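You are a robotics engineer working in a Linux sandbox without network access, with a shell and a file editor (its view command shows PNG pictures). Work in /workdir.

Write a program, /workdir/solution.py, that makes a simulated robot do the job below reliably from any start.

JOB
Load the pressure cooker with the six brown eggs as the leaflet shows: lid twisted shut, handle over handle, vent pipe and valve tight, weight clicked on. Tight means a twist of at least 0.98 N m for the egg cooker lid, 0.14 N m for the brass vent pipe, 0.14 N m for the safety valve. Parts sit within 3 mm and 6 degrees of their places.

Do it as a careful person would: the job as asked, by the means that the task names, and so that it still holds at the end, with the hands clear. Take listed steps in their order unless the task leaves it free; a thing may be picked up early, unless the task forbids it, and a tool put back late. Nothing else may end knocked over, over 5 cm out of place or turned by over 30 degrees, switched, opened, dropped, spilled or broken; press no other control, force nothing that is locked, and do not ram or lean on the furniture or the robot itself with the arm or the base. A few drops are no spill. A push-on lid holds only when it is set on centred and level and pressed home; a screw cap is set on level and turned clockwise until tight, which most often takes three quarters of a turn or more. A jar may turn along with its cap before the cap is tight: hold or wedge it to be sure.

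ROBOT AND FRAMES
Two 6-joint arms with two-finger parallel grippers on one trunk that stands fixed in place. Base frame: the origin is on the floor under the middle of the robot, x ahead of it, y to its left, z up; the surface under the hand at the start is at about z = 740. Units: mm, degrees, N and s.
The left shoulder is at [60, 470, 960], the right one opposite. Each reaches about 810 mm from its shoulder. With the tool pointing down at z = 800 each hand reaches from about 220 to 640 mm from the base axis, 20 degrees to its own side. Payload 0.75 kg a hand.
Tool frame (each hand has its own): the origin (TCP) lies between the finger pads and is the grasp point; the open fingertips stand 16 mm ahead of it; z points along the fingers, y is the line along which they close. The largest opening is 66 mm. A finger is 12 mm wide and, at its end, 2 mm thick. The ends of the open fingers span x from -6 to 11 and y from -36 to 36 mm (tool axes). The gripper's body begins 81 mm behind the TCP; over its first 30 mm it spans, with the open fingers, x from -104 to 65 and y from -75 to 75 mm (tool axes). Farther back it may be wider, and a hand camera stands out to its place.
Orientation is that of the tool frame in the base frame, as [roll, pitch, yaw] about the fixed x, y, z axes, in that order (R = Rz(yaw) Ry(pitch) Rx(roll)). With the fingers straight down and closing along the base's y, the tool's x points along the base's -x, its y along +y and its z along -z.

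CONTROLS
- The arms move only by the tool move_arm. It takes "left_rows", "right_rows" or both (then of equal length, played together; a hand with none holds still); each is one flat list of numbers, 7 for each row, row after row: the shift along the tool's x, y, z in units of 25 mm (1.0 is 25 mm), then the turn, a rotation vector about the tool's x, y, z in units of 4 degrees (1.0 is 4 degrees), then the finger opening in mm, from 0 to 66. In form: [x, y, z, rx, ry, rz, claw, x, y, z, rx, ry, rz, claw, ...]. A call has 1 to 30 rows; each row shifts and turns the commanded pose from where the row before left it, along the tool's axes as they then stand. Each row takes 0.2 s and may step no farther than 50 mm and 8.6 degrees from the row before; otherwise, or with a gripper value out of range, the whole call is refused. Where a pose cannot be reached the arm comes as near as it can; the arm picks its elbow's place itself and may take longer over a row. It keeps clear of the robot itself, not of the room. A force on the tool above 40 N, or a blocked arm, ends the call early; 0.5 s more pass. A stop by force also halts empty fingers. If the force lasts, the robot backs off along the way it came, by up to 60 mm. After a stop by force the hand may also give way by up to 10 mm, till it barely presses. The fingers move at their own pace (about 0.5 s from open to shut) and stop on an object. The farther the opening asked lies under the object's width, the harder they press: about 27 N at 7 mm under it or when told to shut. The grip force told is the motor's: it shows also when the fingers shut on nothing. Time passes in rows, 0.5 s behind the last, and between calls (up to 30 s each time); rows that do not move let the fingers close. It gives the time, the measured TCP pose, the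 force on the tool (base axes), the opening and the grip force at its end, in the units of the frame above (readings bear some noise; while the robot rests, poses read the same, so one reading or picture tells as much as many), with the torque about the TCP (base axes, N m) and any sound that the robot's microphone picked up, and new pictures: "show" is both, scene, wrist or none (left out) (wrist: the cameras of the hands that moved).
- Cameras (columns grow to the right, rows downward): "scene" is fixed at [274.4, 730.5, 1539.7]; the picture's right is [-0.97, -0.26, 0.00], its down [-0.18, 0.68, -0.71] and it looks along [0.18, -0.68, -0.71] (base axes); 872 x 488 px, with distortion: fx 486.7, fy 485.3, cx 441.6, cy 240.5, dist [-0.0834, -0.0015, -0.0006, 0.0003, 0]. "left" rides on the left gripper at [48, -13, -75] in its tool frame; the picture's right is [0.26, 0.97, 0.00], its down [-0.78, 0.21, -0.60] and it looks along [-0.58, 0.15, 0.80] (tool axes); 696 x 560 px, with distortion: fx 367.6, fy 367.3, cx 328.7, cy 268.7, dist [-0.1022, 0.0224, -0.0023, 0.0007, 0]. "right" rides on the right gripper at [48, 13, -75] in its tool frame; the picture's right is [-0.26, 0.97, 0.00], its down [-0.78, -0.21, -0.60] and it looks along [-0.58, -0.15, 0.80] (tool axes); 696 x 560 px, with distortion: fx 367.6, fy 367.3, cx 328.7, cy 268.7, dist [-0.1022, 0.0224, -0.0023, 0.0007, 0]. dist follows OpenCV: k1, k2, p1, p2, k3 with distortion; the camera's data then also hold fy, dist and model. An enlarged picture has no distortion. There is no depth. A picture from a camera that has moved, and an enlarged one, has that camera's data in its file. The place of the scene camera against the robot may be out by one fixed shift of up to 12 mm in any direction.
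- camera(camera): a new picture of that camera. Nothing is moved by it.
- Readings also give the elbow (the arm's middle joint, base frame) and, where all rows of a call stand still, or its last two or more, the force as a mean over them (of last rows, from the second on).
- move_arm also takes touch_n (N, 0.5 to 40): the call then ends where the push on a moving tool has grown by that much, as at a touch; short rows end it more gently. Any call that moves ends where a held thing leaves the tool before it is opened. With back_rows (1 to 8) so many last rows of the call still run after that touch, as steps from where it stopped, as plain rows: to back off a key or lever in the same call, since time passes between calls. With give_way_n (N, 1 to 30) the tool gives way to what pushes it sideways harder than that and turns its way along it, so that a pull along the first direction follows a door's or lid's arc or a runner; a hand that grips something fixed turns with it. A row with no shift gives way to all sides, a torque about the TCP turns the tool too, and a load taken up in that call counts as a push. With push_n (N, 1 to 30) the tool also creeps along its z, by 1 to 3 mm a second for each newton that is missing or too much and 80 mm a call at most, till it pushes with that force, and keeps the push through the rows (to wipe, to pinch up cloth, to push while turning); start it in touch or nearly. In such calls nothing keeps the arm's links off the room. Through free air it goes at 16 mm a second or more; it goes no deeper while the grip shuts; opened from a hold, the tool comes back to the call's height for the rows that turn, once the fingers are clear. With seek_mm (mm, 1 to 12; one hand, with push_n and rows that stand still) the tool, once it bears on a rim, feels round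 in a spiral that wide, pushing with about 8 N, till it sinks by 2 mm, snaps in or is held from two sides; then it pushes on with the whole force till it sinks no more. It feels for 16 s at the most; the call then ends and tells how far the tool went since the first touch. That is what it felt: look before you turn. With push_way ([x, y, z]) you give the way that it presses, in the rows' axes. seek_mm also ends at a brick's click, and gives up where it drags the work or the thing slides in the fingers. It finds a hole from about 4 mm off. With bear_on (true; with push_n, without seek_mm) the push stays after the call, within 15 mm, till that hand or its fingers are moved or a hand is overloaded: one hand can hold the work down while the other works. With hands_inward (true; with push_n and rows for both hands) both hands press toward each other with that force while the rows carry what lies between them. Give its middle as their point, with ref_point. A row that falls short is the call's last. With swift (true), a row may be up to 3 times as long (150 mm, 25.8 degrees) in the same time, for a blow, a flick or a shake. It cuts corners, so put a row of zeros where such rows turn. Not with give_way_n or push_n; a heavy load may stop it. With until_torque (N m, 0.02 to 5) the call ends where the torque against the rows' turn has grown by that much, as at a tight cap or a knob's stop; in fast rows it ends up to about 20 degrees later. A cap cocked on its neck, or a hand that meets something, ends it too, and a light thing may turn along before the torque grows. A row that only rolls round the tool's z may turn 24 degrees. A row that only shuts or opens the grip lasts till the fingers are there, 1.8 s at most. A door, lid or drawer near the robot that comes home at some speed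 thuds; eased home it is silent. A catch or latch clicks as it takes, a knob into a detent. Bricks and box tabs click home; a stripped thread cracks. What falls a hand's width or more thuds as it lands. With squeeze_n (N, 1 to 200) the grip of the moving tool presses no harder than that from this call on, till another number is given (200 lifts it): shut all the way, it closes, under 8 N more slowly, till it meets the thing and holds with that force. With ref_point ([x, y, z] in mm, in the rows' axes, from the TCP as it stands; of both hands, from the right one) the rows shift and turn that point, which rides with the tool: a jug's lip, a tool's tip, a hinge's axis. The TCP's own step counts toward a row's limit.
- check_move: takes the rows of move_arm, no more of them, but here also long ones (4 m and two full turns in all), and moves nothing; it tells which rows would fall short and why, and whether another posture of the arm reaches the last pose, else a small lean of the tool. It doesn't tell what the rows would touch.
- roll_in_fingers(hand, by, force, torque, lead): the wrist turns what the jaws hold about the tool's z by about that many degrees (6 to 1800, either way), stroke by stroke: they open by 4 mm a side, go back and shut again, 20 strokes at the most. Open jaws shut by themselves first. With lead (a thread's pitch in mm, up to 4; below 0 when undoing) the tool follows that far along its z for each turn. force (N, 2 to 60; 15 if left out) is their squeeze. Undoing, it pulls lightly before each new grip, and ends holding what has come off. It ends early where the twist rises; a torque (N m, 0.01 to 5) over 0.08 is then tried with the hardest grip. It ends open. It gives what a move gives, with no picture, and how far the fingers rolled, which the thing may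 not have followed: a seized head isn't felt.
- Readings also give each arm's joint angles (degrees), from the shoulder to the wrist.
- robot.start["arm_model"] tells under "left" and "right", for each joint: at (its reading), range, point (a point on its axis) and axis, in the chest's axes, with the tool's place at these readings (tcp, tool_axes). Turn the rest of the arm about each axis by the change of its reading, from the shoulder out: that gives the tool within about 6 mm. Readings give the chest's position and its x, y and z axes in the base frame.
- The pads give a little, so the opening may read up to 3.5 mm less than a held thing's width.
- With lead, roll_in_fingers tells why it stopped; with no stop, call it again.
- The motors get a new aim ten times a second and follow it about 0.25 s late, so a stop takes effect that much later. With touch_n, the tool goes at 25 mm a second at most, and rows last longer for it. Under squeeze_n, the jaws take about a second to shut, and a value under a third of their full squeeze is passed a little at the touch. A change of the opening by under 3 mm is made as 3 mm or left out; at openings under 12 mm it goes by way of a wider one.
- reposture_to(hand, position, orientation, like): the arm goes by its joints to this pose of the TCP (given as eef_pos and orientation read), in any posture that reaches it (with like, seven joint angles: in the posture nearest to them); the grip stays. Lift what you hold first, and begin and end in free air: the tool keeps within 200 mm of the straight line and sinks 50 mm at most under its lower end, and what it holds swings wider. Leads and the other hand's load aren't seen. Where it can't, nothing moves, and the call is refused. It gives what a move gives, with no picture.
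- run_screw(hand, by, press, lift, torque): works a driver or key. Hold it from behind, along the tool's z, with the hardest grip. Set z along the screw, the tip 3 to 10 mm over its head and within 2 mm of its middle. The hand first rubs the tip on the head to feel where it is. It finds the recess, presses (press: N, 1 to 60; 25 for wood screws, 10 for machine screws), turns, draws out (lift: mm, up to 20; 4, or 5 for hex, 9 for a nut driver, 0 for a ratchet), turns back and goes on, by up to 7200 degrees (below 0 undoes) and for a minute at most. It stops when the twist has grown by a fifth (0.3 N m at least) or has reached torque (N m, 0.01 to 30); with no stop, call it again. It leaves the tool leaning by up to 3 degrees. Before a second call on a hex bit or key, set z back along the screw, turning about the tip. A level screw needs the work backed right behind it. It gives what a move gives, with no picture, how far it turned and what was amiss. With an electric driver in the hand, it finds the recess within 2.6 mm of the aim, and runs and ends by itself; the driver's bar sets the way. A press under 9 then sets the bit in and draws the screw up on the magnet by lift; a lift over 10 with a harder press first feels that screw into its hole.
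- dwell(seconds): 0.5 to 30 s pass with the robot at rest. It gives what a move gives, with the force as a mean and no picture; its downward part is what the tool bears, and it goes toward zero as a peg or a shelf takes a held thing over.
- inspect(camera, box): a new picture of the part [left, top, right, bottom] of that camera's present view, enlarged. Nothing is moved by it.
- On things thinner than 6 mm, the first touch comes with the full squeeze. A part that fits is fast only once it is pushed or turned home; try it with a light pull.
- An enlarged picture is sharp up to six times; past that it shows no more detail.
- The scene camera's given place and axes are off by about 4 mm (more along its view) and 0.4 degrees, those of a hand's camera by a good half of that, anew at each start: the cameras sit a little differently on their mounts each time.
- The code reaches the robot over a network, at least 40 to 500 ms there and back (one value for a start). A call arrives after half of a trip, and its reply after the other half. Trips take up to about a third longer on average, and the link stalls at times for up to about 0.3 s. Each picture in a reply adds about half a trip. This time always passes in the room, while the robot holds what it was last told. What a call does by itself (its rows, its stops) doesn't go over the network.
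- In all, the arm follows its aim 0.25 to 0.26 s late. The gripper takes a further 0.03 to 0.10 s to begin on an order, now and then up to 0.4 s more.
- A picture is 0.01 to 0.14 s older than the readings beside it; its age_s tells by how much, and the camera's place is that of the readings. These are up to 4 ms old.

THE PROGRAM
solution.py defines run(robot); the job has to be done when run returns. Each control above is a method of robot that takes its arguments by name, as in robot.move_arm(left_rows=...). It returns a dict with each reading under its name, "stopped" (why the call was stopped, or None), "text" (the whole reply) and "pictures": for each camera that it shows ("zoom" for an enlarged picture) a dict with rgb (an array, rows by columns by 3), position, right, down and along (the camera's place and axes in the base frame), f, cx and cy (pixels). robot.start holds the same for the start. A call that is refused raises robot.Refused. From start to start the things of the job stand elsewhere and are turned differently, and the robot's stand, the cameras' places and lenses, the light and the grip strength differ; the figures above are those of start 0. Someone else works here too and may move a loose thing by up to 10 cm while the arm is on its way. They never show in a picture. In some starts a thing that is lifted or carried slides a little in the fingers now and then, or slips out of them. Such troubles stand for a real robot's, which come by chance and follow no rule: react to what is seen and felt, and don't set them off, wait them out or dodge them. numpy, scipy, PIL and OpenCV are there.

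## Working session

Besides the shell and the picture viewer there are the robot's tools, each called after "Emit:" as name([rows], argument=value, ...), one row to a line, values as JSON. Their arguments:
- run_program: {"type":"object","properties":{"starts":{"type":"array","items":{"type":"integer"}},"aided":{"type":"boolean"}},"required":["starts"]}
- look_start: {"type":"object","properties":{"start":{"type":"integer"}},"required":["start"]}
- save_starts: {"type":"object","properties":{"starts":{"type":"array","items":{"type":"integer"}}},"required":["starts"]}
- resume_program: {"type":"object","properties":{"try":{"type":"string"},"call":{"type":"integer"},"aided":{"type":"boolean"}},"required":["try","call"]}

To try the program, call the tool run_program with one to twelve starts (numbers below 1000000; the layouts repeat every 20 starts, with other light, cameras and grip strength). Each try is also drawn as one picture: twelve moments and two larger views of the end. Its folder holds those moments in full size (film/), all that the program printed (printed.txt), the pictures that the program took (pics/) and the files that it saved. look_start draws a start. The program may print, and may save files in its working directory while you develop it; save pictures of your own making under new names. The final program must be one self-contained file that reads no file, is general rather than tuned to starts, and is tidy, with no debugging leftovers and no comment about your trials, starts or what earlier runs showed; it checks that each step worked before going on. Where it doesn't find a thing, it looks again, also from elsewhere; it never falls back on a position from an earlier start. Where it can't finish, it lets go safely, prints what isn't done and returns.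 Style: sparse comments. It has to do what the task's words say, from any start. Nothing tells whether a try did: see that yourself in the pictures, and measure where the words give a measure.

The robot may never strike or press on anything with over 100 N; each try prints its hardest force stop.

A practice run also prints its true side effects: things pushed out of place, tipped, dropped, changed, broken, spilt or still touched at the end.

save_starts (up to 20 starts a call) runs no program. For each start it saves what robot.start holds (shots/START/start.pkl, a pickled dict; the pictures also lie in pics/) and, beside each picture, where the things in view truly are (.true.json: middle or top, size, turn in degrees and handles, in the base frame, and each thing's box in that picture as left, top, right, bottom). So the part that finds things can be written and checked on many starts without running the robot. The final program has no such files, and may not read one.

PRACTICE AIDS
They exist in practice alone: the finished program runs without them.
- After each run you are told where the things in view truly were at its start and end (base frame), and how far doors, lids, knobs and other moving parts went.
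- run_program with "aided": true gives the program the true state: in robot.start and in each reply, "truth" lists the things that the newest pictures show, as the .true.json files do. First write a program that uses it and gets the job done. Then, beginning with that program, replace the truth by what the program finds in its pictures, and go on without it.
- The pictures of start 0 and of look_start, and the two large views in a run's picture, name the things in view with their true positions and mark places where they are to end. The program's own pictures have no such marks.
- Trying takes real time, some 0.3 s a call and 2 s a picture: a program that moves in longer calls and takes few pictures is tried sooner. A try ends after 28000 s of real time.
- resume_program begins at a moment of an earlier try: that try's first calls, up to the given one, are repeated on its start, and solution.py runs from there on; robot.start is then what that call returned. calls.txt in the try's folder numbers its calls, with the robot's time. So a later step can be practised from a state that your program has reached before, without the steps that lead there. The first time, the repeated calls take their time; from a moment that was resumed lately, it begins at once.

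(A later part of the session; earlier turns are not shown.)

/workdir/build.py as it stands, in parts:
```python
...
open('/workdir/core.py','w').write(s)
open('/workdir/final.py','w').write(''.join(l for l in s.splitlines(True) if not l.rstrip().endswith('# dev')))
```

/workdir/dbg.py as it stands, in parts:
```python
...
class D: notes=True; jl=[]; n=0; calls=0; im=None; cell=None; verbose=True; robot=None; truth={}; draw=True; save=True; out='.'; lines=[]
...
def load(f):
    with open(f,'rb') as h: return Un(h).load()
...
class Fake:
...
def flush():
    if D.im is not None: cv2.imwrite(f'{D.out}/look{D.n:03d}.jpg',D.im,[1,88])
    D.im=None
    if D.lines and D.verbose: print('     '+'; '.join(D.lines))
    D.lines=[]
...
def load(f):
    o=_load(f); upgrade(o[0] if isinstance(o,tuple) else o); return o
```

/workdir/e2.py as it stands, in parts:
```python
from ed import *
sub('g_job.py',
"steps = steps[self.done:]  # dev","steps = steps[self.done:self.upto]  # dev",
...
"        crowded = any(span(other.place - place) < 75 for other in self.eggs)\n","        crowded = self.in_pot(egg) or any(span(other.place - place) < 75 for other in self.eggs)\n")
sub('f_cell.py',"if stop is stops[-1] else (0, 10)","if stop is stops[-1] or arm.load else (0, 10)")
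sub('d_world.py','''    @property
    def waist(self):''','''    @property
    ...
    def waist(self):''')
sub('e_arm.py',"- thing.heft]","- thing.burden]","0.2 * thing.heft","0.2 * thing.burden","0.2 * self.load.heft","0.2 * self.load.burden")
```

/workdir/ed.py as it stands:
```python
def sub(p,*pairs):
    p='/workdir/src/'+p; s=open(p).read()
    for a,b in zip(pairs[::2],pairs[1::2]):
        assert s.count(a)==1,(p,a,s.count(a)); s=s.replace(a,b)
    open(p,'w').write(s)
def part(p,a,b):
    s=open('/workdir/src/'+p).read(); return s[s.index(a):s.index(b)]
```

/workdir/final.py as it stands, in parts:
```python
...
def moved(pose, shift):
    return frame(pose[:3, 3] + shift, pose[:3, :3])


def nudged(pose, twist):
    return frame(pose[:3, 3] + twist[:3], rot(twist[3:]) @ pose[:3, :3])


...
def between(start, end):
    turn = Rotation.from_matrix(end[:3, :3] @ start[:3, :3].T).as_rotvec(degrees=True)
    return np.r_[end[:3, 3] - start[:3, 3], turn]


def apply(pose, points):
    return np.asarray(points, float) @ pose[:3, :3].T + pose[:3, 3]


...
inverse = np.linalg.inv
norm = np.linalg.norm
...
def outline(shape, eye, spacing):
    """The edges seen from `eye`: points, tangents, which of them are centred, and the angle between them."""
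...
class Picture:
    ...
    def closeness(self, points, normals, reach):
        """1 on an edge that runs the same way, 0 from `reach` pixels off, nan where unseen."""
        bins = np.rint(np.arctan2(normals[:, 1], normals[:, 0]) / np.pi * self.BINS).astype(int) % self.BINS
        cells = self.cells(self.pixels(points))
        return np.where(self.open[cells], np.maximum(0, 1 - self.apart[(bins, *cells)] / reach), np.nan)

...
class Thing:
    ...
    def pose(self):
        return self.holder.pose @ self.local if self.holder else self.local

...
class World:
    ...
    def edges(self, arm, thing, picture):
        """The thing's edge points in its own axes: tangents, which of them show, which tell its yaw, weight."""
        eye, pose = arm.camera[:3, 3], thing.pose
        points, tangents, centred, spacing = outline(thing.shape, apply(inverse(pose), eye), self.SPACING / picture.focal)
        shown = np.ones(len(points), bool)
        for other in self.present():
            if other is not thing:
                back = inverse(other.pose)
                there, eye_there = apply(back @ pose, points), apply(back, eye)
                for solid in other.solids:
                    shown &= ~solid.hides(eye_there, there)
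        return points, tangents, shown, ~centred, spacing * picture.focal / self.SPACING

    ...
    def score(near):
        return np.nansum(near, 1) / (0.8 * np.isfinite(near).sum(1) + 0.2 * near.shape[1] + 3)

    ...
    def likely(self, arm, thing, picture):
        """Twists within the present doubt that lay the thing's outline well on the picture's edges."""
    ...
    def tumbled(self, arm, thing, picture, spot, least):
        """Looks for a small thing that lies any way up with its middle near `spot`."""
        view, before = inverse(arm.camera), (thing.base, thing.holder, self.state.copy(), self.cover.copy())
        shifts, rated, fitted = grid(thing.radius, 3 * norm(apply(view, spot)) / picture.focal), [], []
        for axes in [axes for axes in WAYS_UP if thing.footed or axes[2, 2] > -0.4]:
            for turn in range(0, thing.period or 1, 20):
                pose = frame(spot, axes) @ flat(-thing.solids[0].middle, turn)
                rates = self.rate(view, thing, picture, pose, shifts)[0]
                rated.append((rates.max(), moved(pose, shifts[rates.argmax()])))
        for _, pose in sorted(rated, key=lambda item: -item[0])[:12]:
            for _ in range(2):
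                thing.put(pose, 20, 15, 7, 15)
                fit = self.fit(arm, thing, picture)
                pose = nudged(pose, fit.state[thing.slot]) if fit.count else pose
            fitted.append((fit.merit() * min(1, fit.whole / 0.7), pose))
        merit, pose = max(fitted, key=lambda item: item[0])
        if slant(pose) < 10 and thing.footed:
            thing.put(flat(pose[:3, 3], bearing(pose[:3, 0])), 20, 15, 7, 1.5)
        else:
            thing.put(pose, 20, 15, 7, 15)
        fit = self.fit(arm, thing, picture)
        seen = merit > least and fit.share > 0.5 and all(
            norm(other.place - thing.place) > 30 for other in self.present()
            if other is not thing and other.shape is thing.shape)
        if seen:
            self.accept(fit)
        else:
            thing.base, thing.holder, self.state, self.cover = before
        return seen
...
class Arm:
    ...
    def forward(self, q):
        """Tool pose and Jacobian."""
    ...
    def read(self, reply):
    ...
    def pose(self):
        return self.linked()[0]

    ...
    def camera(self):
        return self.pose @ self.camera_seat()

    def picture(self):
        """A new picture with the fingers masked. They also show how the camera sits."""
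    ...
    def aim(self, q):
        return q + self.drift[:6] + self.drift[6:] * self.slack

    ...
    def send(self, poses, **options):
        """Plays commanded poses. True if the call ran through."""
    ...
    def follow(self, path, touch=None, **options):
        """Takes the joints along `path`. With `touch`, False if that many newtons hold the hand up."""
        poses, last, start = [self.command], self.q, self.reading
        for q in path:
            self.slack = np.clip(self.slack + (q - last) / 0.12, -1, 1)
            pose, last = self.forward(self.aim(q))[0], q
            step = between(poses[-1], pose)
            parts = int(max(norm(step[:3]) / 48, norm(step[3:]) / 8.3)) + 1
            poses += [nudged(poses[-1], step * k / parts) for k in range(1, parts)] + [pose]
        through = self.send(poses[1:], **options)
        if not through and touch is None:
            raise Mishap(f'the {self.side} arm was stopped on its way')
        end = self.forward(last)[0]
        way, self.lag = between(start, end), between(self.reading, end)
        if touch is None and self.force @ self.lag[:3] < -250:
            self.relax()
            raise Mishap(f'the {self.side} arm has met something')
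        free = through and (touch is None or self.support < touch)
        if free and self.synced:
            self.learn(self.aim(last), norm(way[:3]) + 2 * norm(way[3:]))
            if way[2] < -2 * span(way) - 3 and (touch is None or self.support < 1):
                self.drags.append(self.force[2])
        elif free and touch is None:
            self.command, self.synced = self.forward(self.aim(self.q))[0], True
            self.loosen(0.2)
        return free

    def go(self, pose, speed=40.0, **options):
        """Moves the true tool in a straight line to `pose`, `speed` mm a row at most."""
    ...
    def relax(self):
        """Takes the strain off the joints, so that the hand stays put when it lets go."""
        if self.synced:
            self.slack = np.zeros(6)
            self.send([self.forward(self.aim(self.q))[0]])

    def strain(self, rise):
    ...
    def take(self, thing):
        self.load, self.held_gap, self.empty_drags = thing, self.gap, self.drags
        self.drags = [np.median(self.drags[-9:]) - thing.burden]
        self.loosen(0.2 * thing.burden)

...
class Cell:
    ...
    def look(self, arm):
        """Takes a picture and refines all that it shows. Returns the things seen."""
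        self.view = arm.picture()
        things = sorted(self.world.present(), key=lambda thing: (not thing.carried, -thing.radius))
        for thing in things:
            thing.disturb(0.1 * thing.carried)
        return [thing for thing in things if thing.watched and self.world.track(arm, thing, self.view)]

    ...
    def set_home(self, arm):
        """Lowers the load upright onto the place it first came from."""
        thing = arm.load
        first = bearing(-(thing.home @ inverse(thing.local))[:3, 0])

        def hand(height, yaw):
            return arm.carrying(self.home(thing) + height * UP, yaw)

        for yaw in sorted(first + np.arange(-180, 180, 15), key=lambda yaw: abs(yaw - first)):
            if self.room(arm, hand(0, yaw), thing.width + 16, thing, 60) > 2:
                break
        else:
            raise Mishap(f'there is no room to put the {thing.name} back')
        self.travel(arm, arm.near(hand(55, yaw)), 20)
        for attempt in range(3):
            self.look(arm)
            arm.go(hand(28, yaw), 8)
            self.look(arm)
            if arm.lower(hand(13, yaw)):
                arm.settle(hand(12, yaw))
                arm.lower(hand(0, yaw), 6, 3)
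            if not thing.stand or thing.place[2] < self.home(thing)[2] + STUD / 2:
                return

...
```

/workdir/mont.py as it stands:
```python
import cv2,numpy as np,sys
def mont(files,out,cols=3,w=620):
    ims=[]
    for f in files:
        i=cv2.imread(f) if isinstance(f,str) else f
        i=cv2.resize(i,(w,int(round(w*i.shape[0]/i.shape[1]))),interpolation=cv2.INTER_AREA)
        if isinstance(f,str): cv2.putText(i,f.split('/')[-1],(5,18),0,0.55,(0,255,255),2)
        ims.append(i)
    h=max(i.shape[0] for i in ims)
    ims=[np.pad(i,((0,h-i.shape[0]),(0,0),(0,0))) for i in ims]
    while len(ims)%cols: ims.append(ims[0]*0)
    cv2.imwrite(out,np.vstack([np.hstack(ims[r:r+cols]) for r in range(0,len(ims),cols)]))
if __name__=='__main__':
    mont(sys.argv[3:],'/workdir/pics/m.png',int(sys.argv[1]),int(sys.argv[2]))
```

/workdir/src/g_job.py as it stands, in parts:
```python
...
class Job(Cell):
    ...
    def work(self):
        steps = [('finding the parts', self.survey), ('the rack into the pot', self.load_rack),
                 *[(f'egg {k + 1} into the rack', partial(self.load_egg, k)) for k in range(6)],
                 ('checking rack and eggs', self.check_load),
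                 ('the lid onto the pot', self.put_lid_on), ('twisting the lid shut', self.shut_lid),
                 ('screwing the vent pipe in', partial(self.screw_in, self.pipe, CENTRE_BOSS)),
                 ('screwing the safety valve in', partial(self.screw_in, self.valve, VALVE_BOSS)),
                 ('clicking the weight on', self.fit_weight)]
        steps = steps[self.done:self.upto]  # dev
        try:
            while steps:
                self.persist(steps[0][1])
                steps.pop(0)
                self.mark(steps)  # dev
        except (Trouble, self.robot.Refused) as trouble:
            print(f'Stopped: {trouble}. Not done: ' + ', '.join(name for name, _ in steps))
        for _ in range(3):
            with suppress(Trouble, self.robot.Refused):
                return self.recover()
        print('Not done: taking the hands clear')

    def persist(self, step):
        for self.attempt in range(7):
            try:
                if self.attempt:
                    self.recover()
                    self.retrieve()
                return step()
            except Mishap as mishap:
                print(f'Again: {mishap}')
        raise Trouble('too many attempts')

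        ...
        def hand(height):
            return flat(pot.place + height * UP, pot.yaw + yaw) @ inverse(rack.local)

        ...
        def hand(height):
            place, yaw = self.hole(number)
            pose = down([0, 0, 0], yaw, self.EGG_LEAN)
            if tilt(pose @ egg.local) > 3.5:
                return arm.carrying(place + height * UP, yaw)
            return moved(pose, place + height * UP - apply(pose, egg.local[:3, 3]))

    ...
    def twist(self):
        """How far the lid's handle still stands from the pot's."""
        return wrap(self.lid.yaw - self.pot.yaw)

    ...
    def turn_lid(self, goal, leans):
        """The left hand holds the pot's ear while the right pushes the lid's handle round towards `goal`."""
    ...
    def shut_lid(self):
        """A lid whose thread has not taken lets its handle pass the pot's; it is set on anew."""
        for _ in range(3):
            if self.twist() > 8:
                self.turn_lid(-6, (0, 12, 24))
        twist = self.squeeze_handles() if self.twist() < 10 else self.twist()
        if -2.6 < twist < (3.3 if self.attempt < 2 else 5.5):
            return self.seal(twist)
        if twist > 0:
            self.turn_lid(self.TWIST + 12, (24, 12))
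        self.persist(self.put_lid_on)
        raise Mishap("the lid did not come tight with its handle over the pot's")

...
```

Emit:
resume_program(try="052_start57", call=848, aided=true)

```text
start 57: the program ran to its end; ended at 1274 s after 80 calls; force stops 0; side effects: pc lid is still touched; picture: runs/055_start57/film.png
truly, at the start (base frame, mm): egg rack middle [570.0, -275.0, 797.0], turned -90.0 degrees; brown egg middle [433.0, -270.0, 785.0], turned -90.0 degrees; brown egg middle [433.0, -335.0, 785.0], turned -90.0 degrees; brown egg middle [433.0, -400.0, 785.0], turned -90.0 degrees; brown egg middle [371.0, -270.0, 785.0], turned -90.0 degrees; brown egg middle [371.0, -335.0, 785.0], turned -90.0 degrees; brown egg middle [371.0, -400.0, 785.0], turned -90.0 degrees; egg cooker lid middle [502.0, 236.0, 779.0], turned -55.0 degrees; brass vent pipe middle [380.0, 370.0, 777.0], turned -90.0 degrees; safety valve middle [380.0, 305.0, 768.0], turned -90.0 degrees; whistle weight middle [380.0, 240.0, 770.0], turned -90.0 degrees; egg cooker pot middle [508.0, -51.0, 802.0], turned -50.0 degrees; cooker parts board middle [500.0, -20.0, 754.0], turned -90.0 degrees
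truly, at the end (base frame, mm): egg rack middle [451.0, 51.0, 801.0], turned -73.0 degrees; brown egg middle [491.0, 93.0, 791.0], turned -16.0 degrees; brown egg middle [394.0, 65.0, 791.0], turned -52.0 degrees; brown egg middle [507.0, 38.0, 791.0], turned 138.0 degrees; brown egg middle [411.0, 9.0, 791.0], turned -28.0 degrees; egg cooker lid middle [463.0, 4.0, 908.0], turned 15.0 degrees; whistle weight middle [446.0, 69.0, 933.0], turned 167.0 degrees; egg cooker pot middle [439.0, 4.0, 802.0], turned -13.0 degrees; cooker parts board middle [500.0, -20.0, 754.0], turned -90.0 degrees; cooker leaflet middle [852.0, -94.0, 873.0], turned -85.0 degrees
twist 28.02270981072394
]),15)
    ~~~~~~^^^^^^^^^^^^^^^^^^^^^
  File "/workdir/core.py", line 1301, in pick
    arm.rise(lift, 12)
    ~~~~~~~~^^^^^^^^^^
  File "/workdir/core.py", line 971, in rise
    self.go(self.near(moved(self.pose, height * UP)), speed)
    ~~~~~~~^^^^^^^^^^^^^^^^^^^^^^^^^^^^^^^^^^^^^^^^^^^^^^^^^
  File "/workdir/core.py", line 952, in go
    return self.follow(path, **options)
           ~~~~~~~~~~~^^^^^^^^^^^^^^^^^
  File "/workdir/dbg.py", line 98, in follow
    try: return _follow(a,path,touch,**k)
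                ~~~~~~~^^^^^^^^^^^^^^^^^^
  File "/workdir/core.py", line 926, in follow
    raise Mishap(f'the {self.side} arm has met something')
core.Mishap: the left arm has met something

calls 345 looks 174 cpu 7 wall 136
```

```bash
cd /workdir; sed -n '/^twist/,$p' runs/055_start57/log.txt | cut -c1-230 | head -24; grep -A3 "NOTE gripped: lid" runs/041_start33/log.txt runs/042_start40/log.txt | cut -c1-220; ls runs/055_start57/film | tail -3
```

```text
twist 28.02270981072394
   [328] r n3 at [486.  -79.  978.6] lag [ 0.3  0.2  1.4  0.  -0.1  0.3] F [-12.4  -9.2  -3.4] M [0.09, -0.01, 0.06] gap 65.5
   [329] r n19 at [ 254.8 -400.5 1063.1] lag [ 5.2  0.9 -3.  -0.7  0.9  0.3] F [4.2 2.2 1.5] M [0.01, -0.08, -0.01] gap 65.5
   [330] l n3 at [466.2 178.4 966.9] lag [ 0.5 -1.1  0.4  0.   0.1 -0.3] F [-0.3 -0.2 -4.1] M [-0.03, -0.07, -0.02] gap 65.9
   [331] l n6 at [459.4  -2.5 981.3] lag [-2.4  0.1 -1.3 -0.5  0.5  0. ] F [-10.4  12.   -3.2] M [-0.04, -0.07, -0.03] gap 65.9
  look 173 [332] left at [459.4  -2.5 981.3]
     lid 0.86/1/130 [440.2  58.5 842.1] 285.3; pot 0.71/1/39 [440.1  58.7 752.3] 257.2
   [333] l n3 at [457.1  -2.8 939.2] lag [-0.4  1.   0.6 -0.3 -0.1 -0. ] F [  9.6 -10.9   0.7] M [0.1, 0.03, 0.05] gap 42.9
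  look 174 [334] left at [457.1  -2.8 939.2]
     lid 0.87/5/168 [440.4  58.4 842.1] 285.3; pot 0.78/2/26 [440.3  58.6 752.3] 257.2
   [335] l n2 at [459.2  -0.2 931.7] lag [-2.3 -1.7 -0.3 -0.2 -0.  -0.4] F [  9.8 -11.9   1.5] M [0.1, 0.05, 0.06] gap 42.9 supp -1.6
   [336] l n3 at [458.3  -1.2 922. ] lag [-1.4 -0.9  2.   0.2 -0.  -0.3] F [ 8.8 -8.3  0.8] M [0.09, 0.06, 0.03] gap 42.9 supp -2.3
   [337] l n2 at [457.4  -0.2 913.7] lag [-0.5 -1.9  3.1 -0.1 -0.4 -0.2] F [ 1.5 -0.7  2.7] M [0.07, 0.07, 0.03] gap 42.9 supp -0.4
   [338] l n2 at [457.6  -1.2 911.6] lag [-0.7 -0.8 -2.2  0.1 -0.1 -0.2] F [ 1.1 -2.2  2.8] M [0.09, 0.08, 0.06] gap 42.9 supp -0.3
   [339] l n3 at [457.5  -2.7 903.6] lag [-0.5  0.7 -1.6  0.2  0.  -0.2] F [ 1.3 -1.3  3.1] M [0.1, 0.02, 0.02] gap 42.9 supp 0.0
   [340] l n3 at [456.3  -2.5 895.4] lag [ 0.7  0.5 -0.7  0.1  0.4  0.3] F [ 1.2 -0.9  3.3] M [0.09, 0.16, 0.03] gap 42.9 supp 0.2
   [341] l fingers 0 {'squeeze_n': 200} gap 27.8 force 33.4 at [455.9  -2.1 893.3]
   [342] l fingers 0 {} gap 27.8 force 32.7 at [455.9  -2.1 893.3]
   NOTE gripped: lid est [440.4  58.4 842.1] yaw 285.3 tilt 0.1 [-0.1  0. ] | true [448.8  56.8 842. ] yaw 284 tilt 0 z [842.0, 897.0] 
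   [345] l n7 at [455.4   5.2 933.7] lag [-0.  -5.8 20.2 -2.2 -1.1 -0.3] F [-3.6  3.6 -2.3] M [0.05, 0.0, -0.04] gap 27.8
]),15)
    ~~~~~~^^^^^^^^^^^^^^^^^^^^^
  File "/workdir/core.py", line 1301, in pick
    arm.rise(lift, 12)
runs/041_start33/log.txt:   NOTE gripped: lid est [423.   68.7 842.2] yaw 256.4 tilt 0.2 [-0.   0.2] | true [429.1  67.5 842. ] yaw 255 tilt 0 z [842.0, 896.0] 
runs/041_start33/log.txt-   [522] l n7 at [406.6   6.1 949.3] lag [ 0.3 -0.5  6.9 -0.6 -0.3 -0.3] F [-1.6  2.8 -8.1] M [-0.13, -0.11, -0.06] gap 27.6
runs/041_start33/log.txt-  look 90 [523] left at [406.6   6.1 949.3]
runs/041_start33/log.txt-     lid 0.90/5/152 [76.2  0.1 37.7] 180.0 t12.9
--
runs/042_start40/log.txt:   NOTE gripped: lid est [554.  264.8 752.2] yaw 214.5 tilt 0.1 [ 0.1 -0.1] | true [549.9 270.6 752. ] yaw 215 tilt 0 z [752.0, 806.0] 
runs/042_start40/log.txt-   [352] l n16 at [500.  229.3 948.3] lag [ 1.  -0.4  6.5 -0.7 -0.6  0.1] F [-0.1 -0.3 -7.9] M [-0.05, -0.03, -0.06] gap 27.6
runs/042_start40/log.txt-  look 62 [353] left at [500.  229.3 948.3]
runs/042_start40/log.txt-     lid 0.82/1/140 [75.8 -0.1 33.4] 179.8 t15.1
09_1250s.png
10_1271s.png
11_1274s.png
```

```bash
cd /workdir; python3 mont.py 2 1500 runs/055_start57/film/10_1271s.png runs/055_start57/film/11_1274s.png; tail -6 runs/055_start57/calls.txt
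```

```text
923 1269.0 s move_arm
924 1270.0 s move_arm
925 1271.0 s move_arm
926 1271.2 s camera
927 1273.3 s move_arm
928 1274.1 s move_arm
```

View /workdir/pics/m.png

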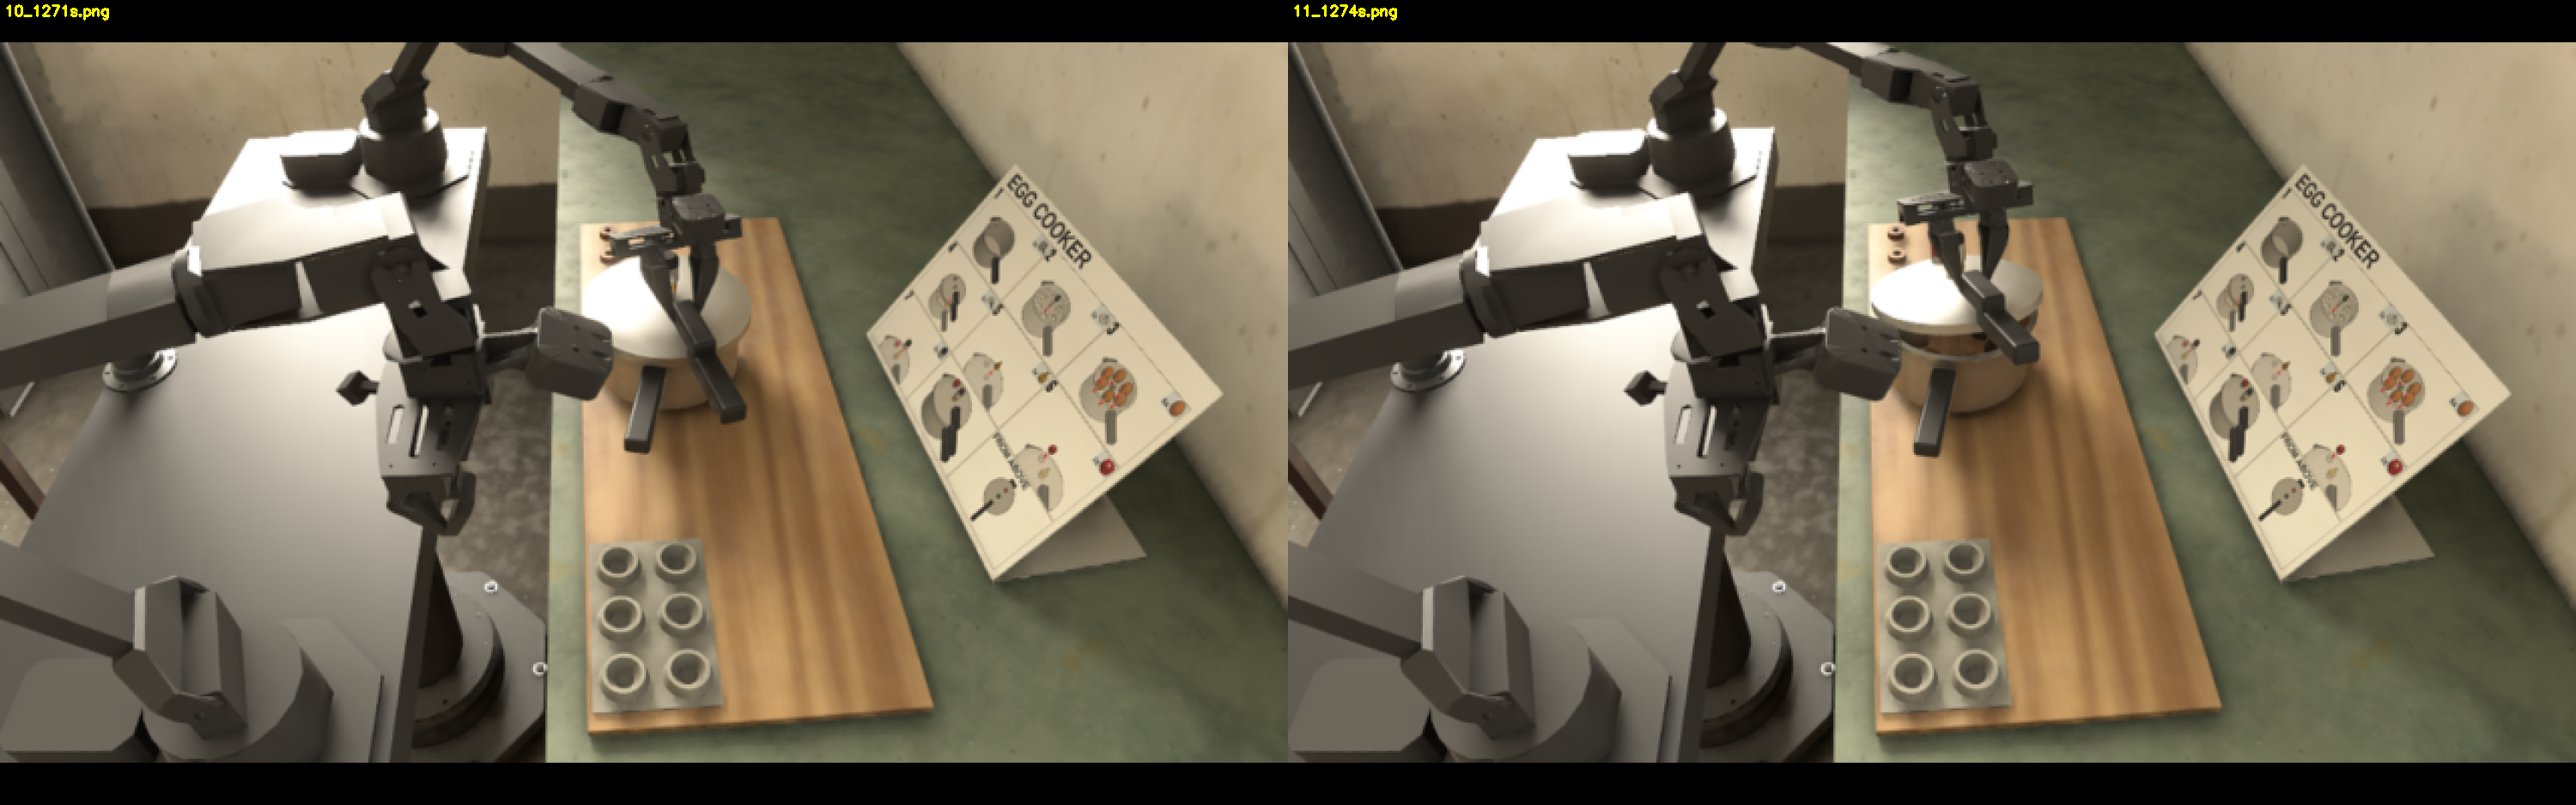

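```bash
cd /workdir; cat > e3.py <<'E'
from ed import *
sub('g_job.py',
'''        if twist > 0:
            self.turn_lid(self.TWIST + 12, (24, 12))
''','''        for _ in range(2):
            if twist > 0 and self.twist() < self.TWIST + 2:
                self.turn_lid(self.TWIST + 12, (24, 12))
''')
E
python3 e3.py; python3 build.py; awk 'length>120{print FILENAME":"FNR": "$0}' final.py
cat > lint.py <<'E'
import ast,re,collections
s=open('final.py').read(); t=ast.parse(s)
names=collections.Counter(re.findall(r'[A-Za-z_]\w*',re.sub(r'""".*?"""|#[^\n]*','',s,flags=re.S)))
print('once:',[n for n in {x.name for x in ast.walk(t) if isinstance(x,(ast.FunctionDef,ast.ClassDef))}|{x.id for x in ast.walk(t) if isinstance(x,ast.Name) and isinstance(x.ctx,ast.Store)}|{x.attr for x in ast.walk(t) if isinstance(x,ast.Attribute) and isinstance(x.ctx,ast.Store)}|{a.asname or a.name for x in ast.walk(t) if isinstance(x,(ast.Import,ast.ImportFrom)) for a in x.names} if names[n]==1])
for f in ast.walk(t):
    if isinstance(f,ast.FunctionDef):
        st={x.id for x in ast.walk(f) if isinstance(x,ast.Name) and isinstance(x.ctx,ast.Store)}|{a.arg for a in f.args.args}
        ld={x.id for x in ast.walk(f) if isinstance(x,ast.Name) and isinstance(x.ctx,ast.Load)}
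        if st-ld-{'_','self'}: print(f.name,st-ld-{'_','self'})
A={x.attr for x in ast.walk(t) if isinstance(x,ast.Attribute) and isinstance(x.ctx,ast.Store)}-{x.attr for x in ast.walk(t) if isinstance(x,ast.Attribute) and isinstance(x.ctx,ast.Load)}
print('attr never read',A); print(len(s.splitlines()),'lines')
E
python3 lint.py
```

```text
final.py:505:         points, tangents, centred, spacing = outline(thing.shape, apply(inverse(pose), eye), self.SPACING / picture.focal)
final.py:621:             near = picture.closeness(points @ turns.swapaxes(1, 2) + (pose[:3, 3] + twists[:, :3])[:, None], normals, reach)
final.py:1600:         """The fingers have to pass between the other eggs and the pot's rim, so they lean and reach just deep enough."""
final.py:1729:         """Shuts the fingers across both handles, rolled so that the lid's can pass the pot's. Returns the twist left."""
once: ['run']
edges {'eye'}
set_home {'attempt'}
attr never read set()
1907 lines
```

```bash
cd /workdir; cat > e3.py <<'E'
from ed import *
sub('d_world.py',
'''        eye, pose = arm.camera[:3, 3], thing.pose
        points, tangents, centred, spacing = outline(thing.shape, apply(inverse(pose), eye), self.SPACING / picture.focal)
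''','''        eye, pose, wanted = arm.camera[:3, 3], thing.pose, self.SPACING / picture.focal
        points, tangents, centred, spacing = outline(thing.shape, apply(inverse(pose), eye), wanted)
''','spacing * picture.focal / self.SPACING','spacing / wanted',
'''            near = picture.closeness(points @ turns.swapaxes(1, 2) + (pose[:3, 3] + twists[:, :3])[:, None], normals, reach)
            rates = self.score(near).reshape(draws.shape[:2]) - (draws ** 2).sum(2) / 300
''','''            seen = points @ turns.swapaxes(1, 2) + (pose[:3, 3] + twists[:, :3])[:, None]
            rates = self.score(picture.closeness(seen, normals, reach)).reshape(draws.shape[:2])
            rates -= (draws ** 2).sum(2) / 300
''')
sub('g_job.py',
'''The fingers have to pass between the other eggs and the pot's rim, so they lean and reach just deep enough.''',
'''The fingers pass between the other eggs and the pot's rim, so they lean and reach just deep enough.''',
'''Shuts the fingers across both handles, rolled so that the lid's can pass the pot's. Returns the twist left.''',
'''Shuts the fingers across both handles, rolled so that one can pass the other. Returns the twist left.''',
'''            except Mishap as mishap:''','''            except (Mishap, self.robot.Refused) as mishap:''',
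'''        except (Trouble, self.robot.Refused) as trouble:''','''        except Trouble as trouble:''')
sub('f_cell.py','''        for attempt in range(3):
            self.look(arm)
            arm.go(hand(28''','''        for _ in range(3):
            self.look(arm)
            arm.go(hand(28''')
sub('e_arm.py',
'''            pose, last = self.forward(self.aim(q))[0], q
            step = between(poses[-1], pose)
            parts = int(max(norm(step[:3]) / 48, norm(step[3:]) / 8.3)) + 1
            poses += [nudged(poses[-1], step * k / parts) for k in range(1, parts)] + [pose]
''','''            poses, last = poses + in_steps(poses[-1], self.forward(self.aim(q))[0]), q
''',
'''            self.send([self.forward(self.aim(self.q))[0]])
''','''            self.send(in_steps(self.command, self.forward(self.aim(self.q))[0]))
''')
sub('a_base.py','''def apply(pose, points):''','''def in_steps(start, end):
    """The way to `end` in steps that one row may take."""
    way = between(start, end)
    parts = int(max(norm(way[:3]) / 48, norm(way[3:]) / 8.3)) + 1
    return [nudged(start, way * k / parts) for k in range(1, parts)] + [end]


def apply(pose, points):''')
E
python3 e3.py; python3 build.py; awk 'length>120{print FILENAME":"FNR": "$0}' final.py; python3 lint.py; cat > t38.py <<'E'
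from dbg import *
D.draw=False; D.save=False
c,side,r=load('runs/049_start57/look040.pkl')
c.left.robot=c.right.robot=Fake(r); a=getattr(c,side)
print([t.name for t in c.look(a)]); flush()
print(c.world.likely(a,c.pot,c.view).shape, len(in_steps(a.pose,moved(a.pose,[100,0,0]))))
E
python3 t38.py | cut -c1-300; cp whole.py solution.py; rm -rf src_ctx12; cp -r src src_ctx12; df -h . | tail -1; du -sh runs
```

```text
once: ['run']
edges {'eye'}
attr never read set()
1912 lines
['pot', 'rack', 'egg', 'egg']
     pot 0.87/0/264 [ 439.5 -110.6  752. ] 227.2; rack 0.93/1/190 [ 439.4 -110.8  755.8] 17.4; egg 0.67/1/30; egg 0.94/2/90
(4, 6) 3
/dev/vda        252G   11G   71G  14% /
9.2G	runs
```

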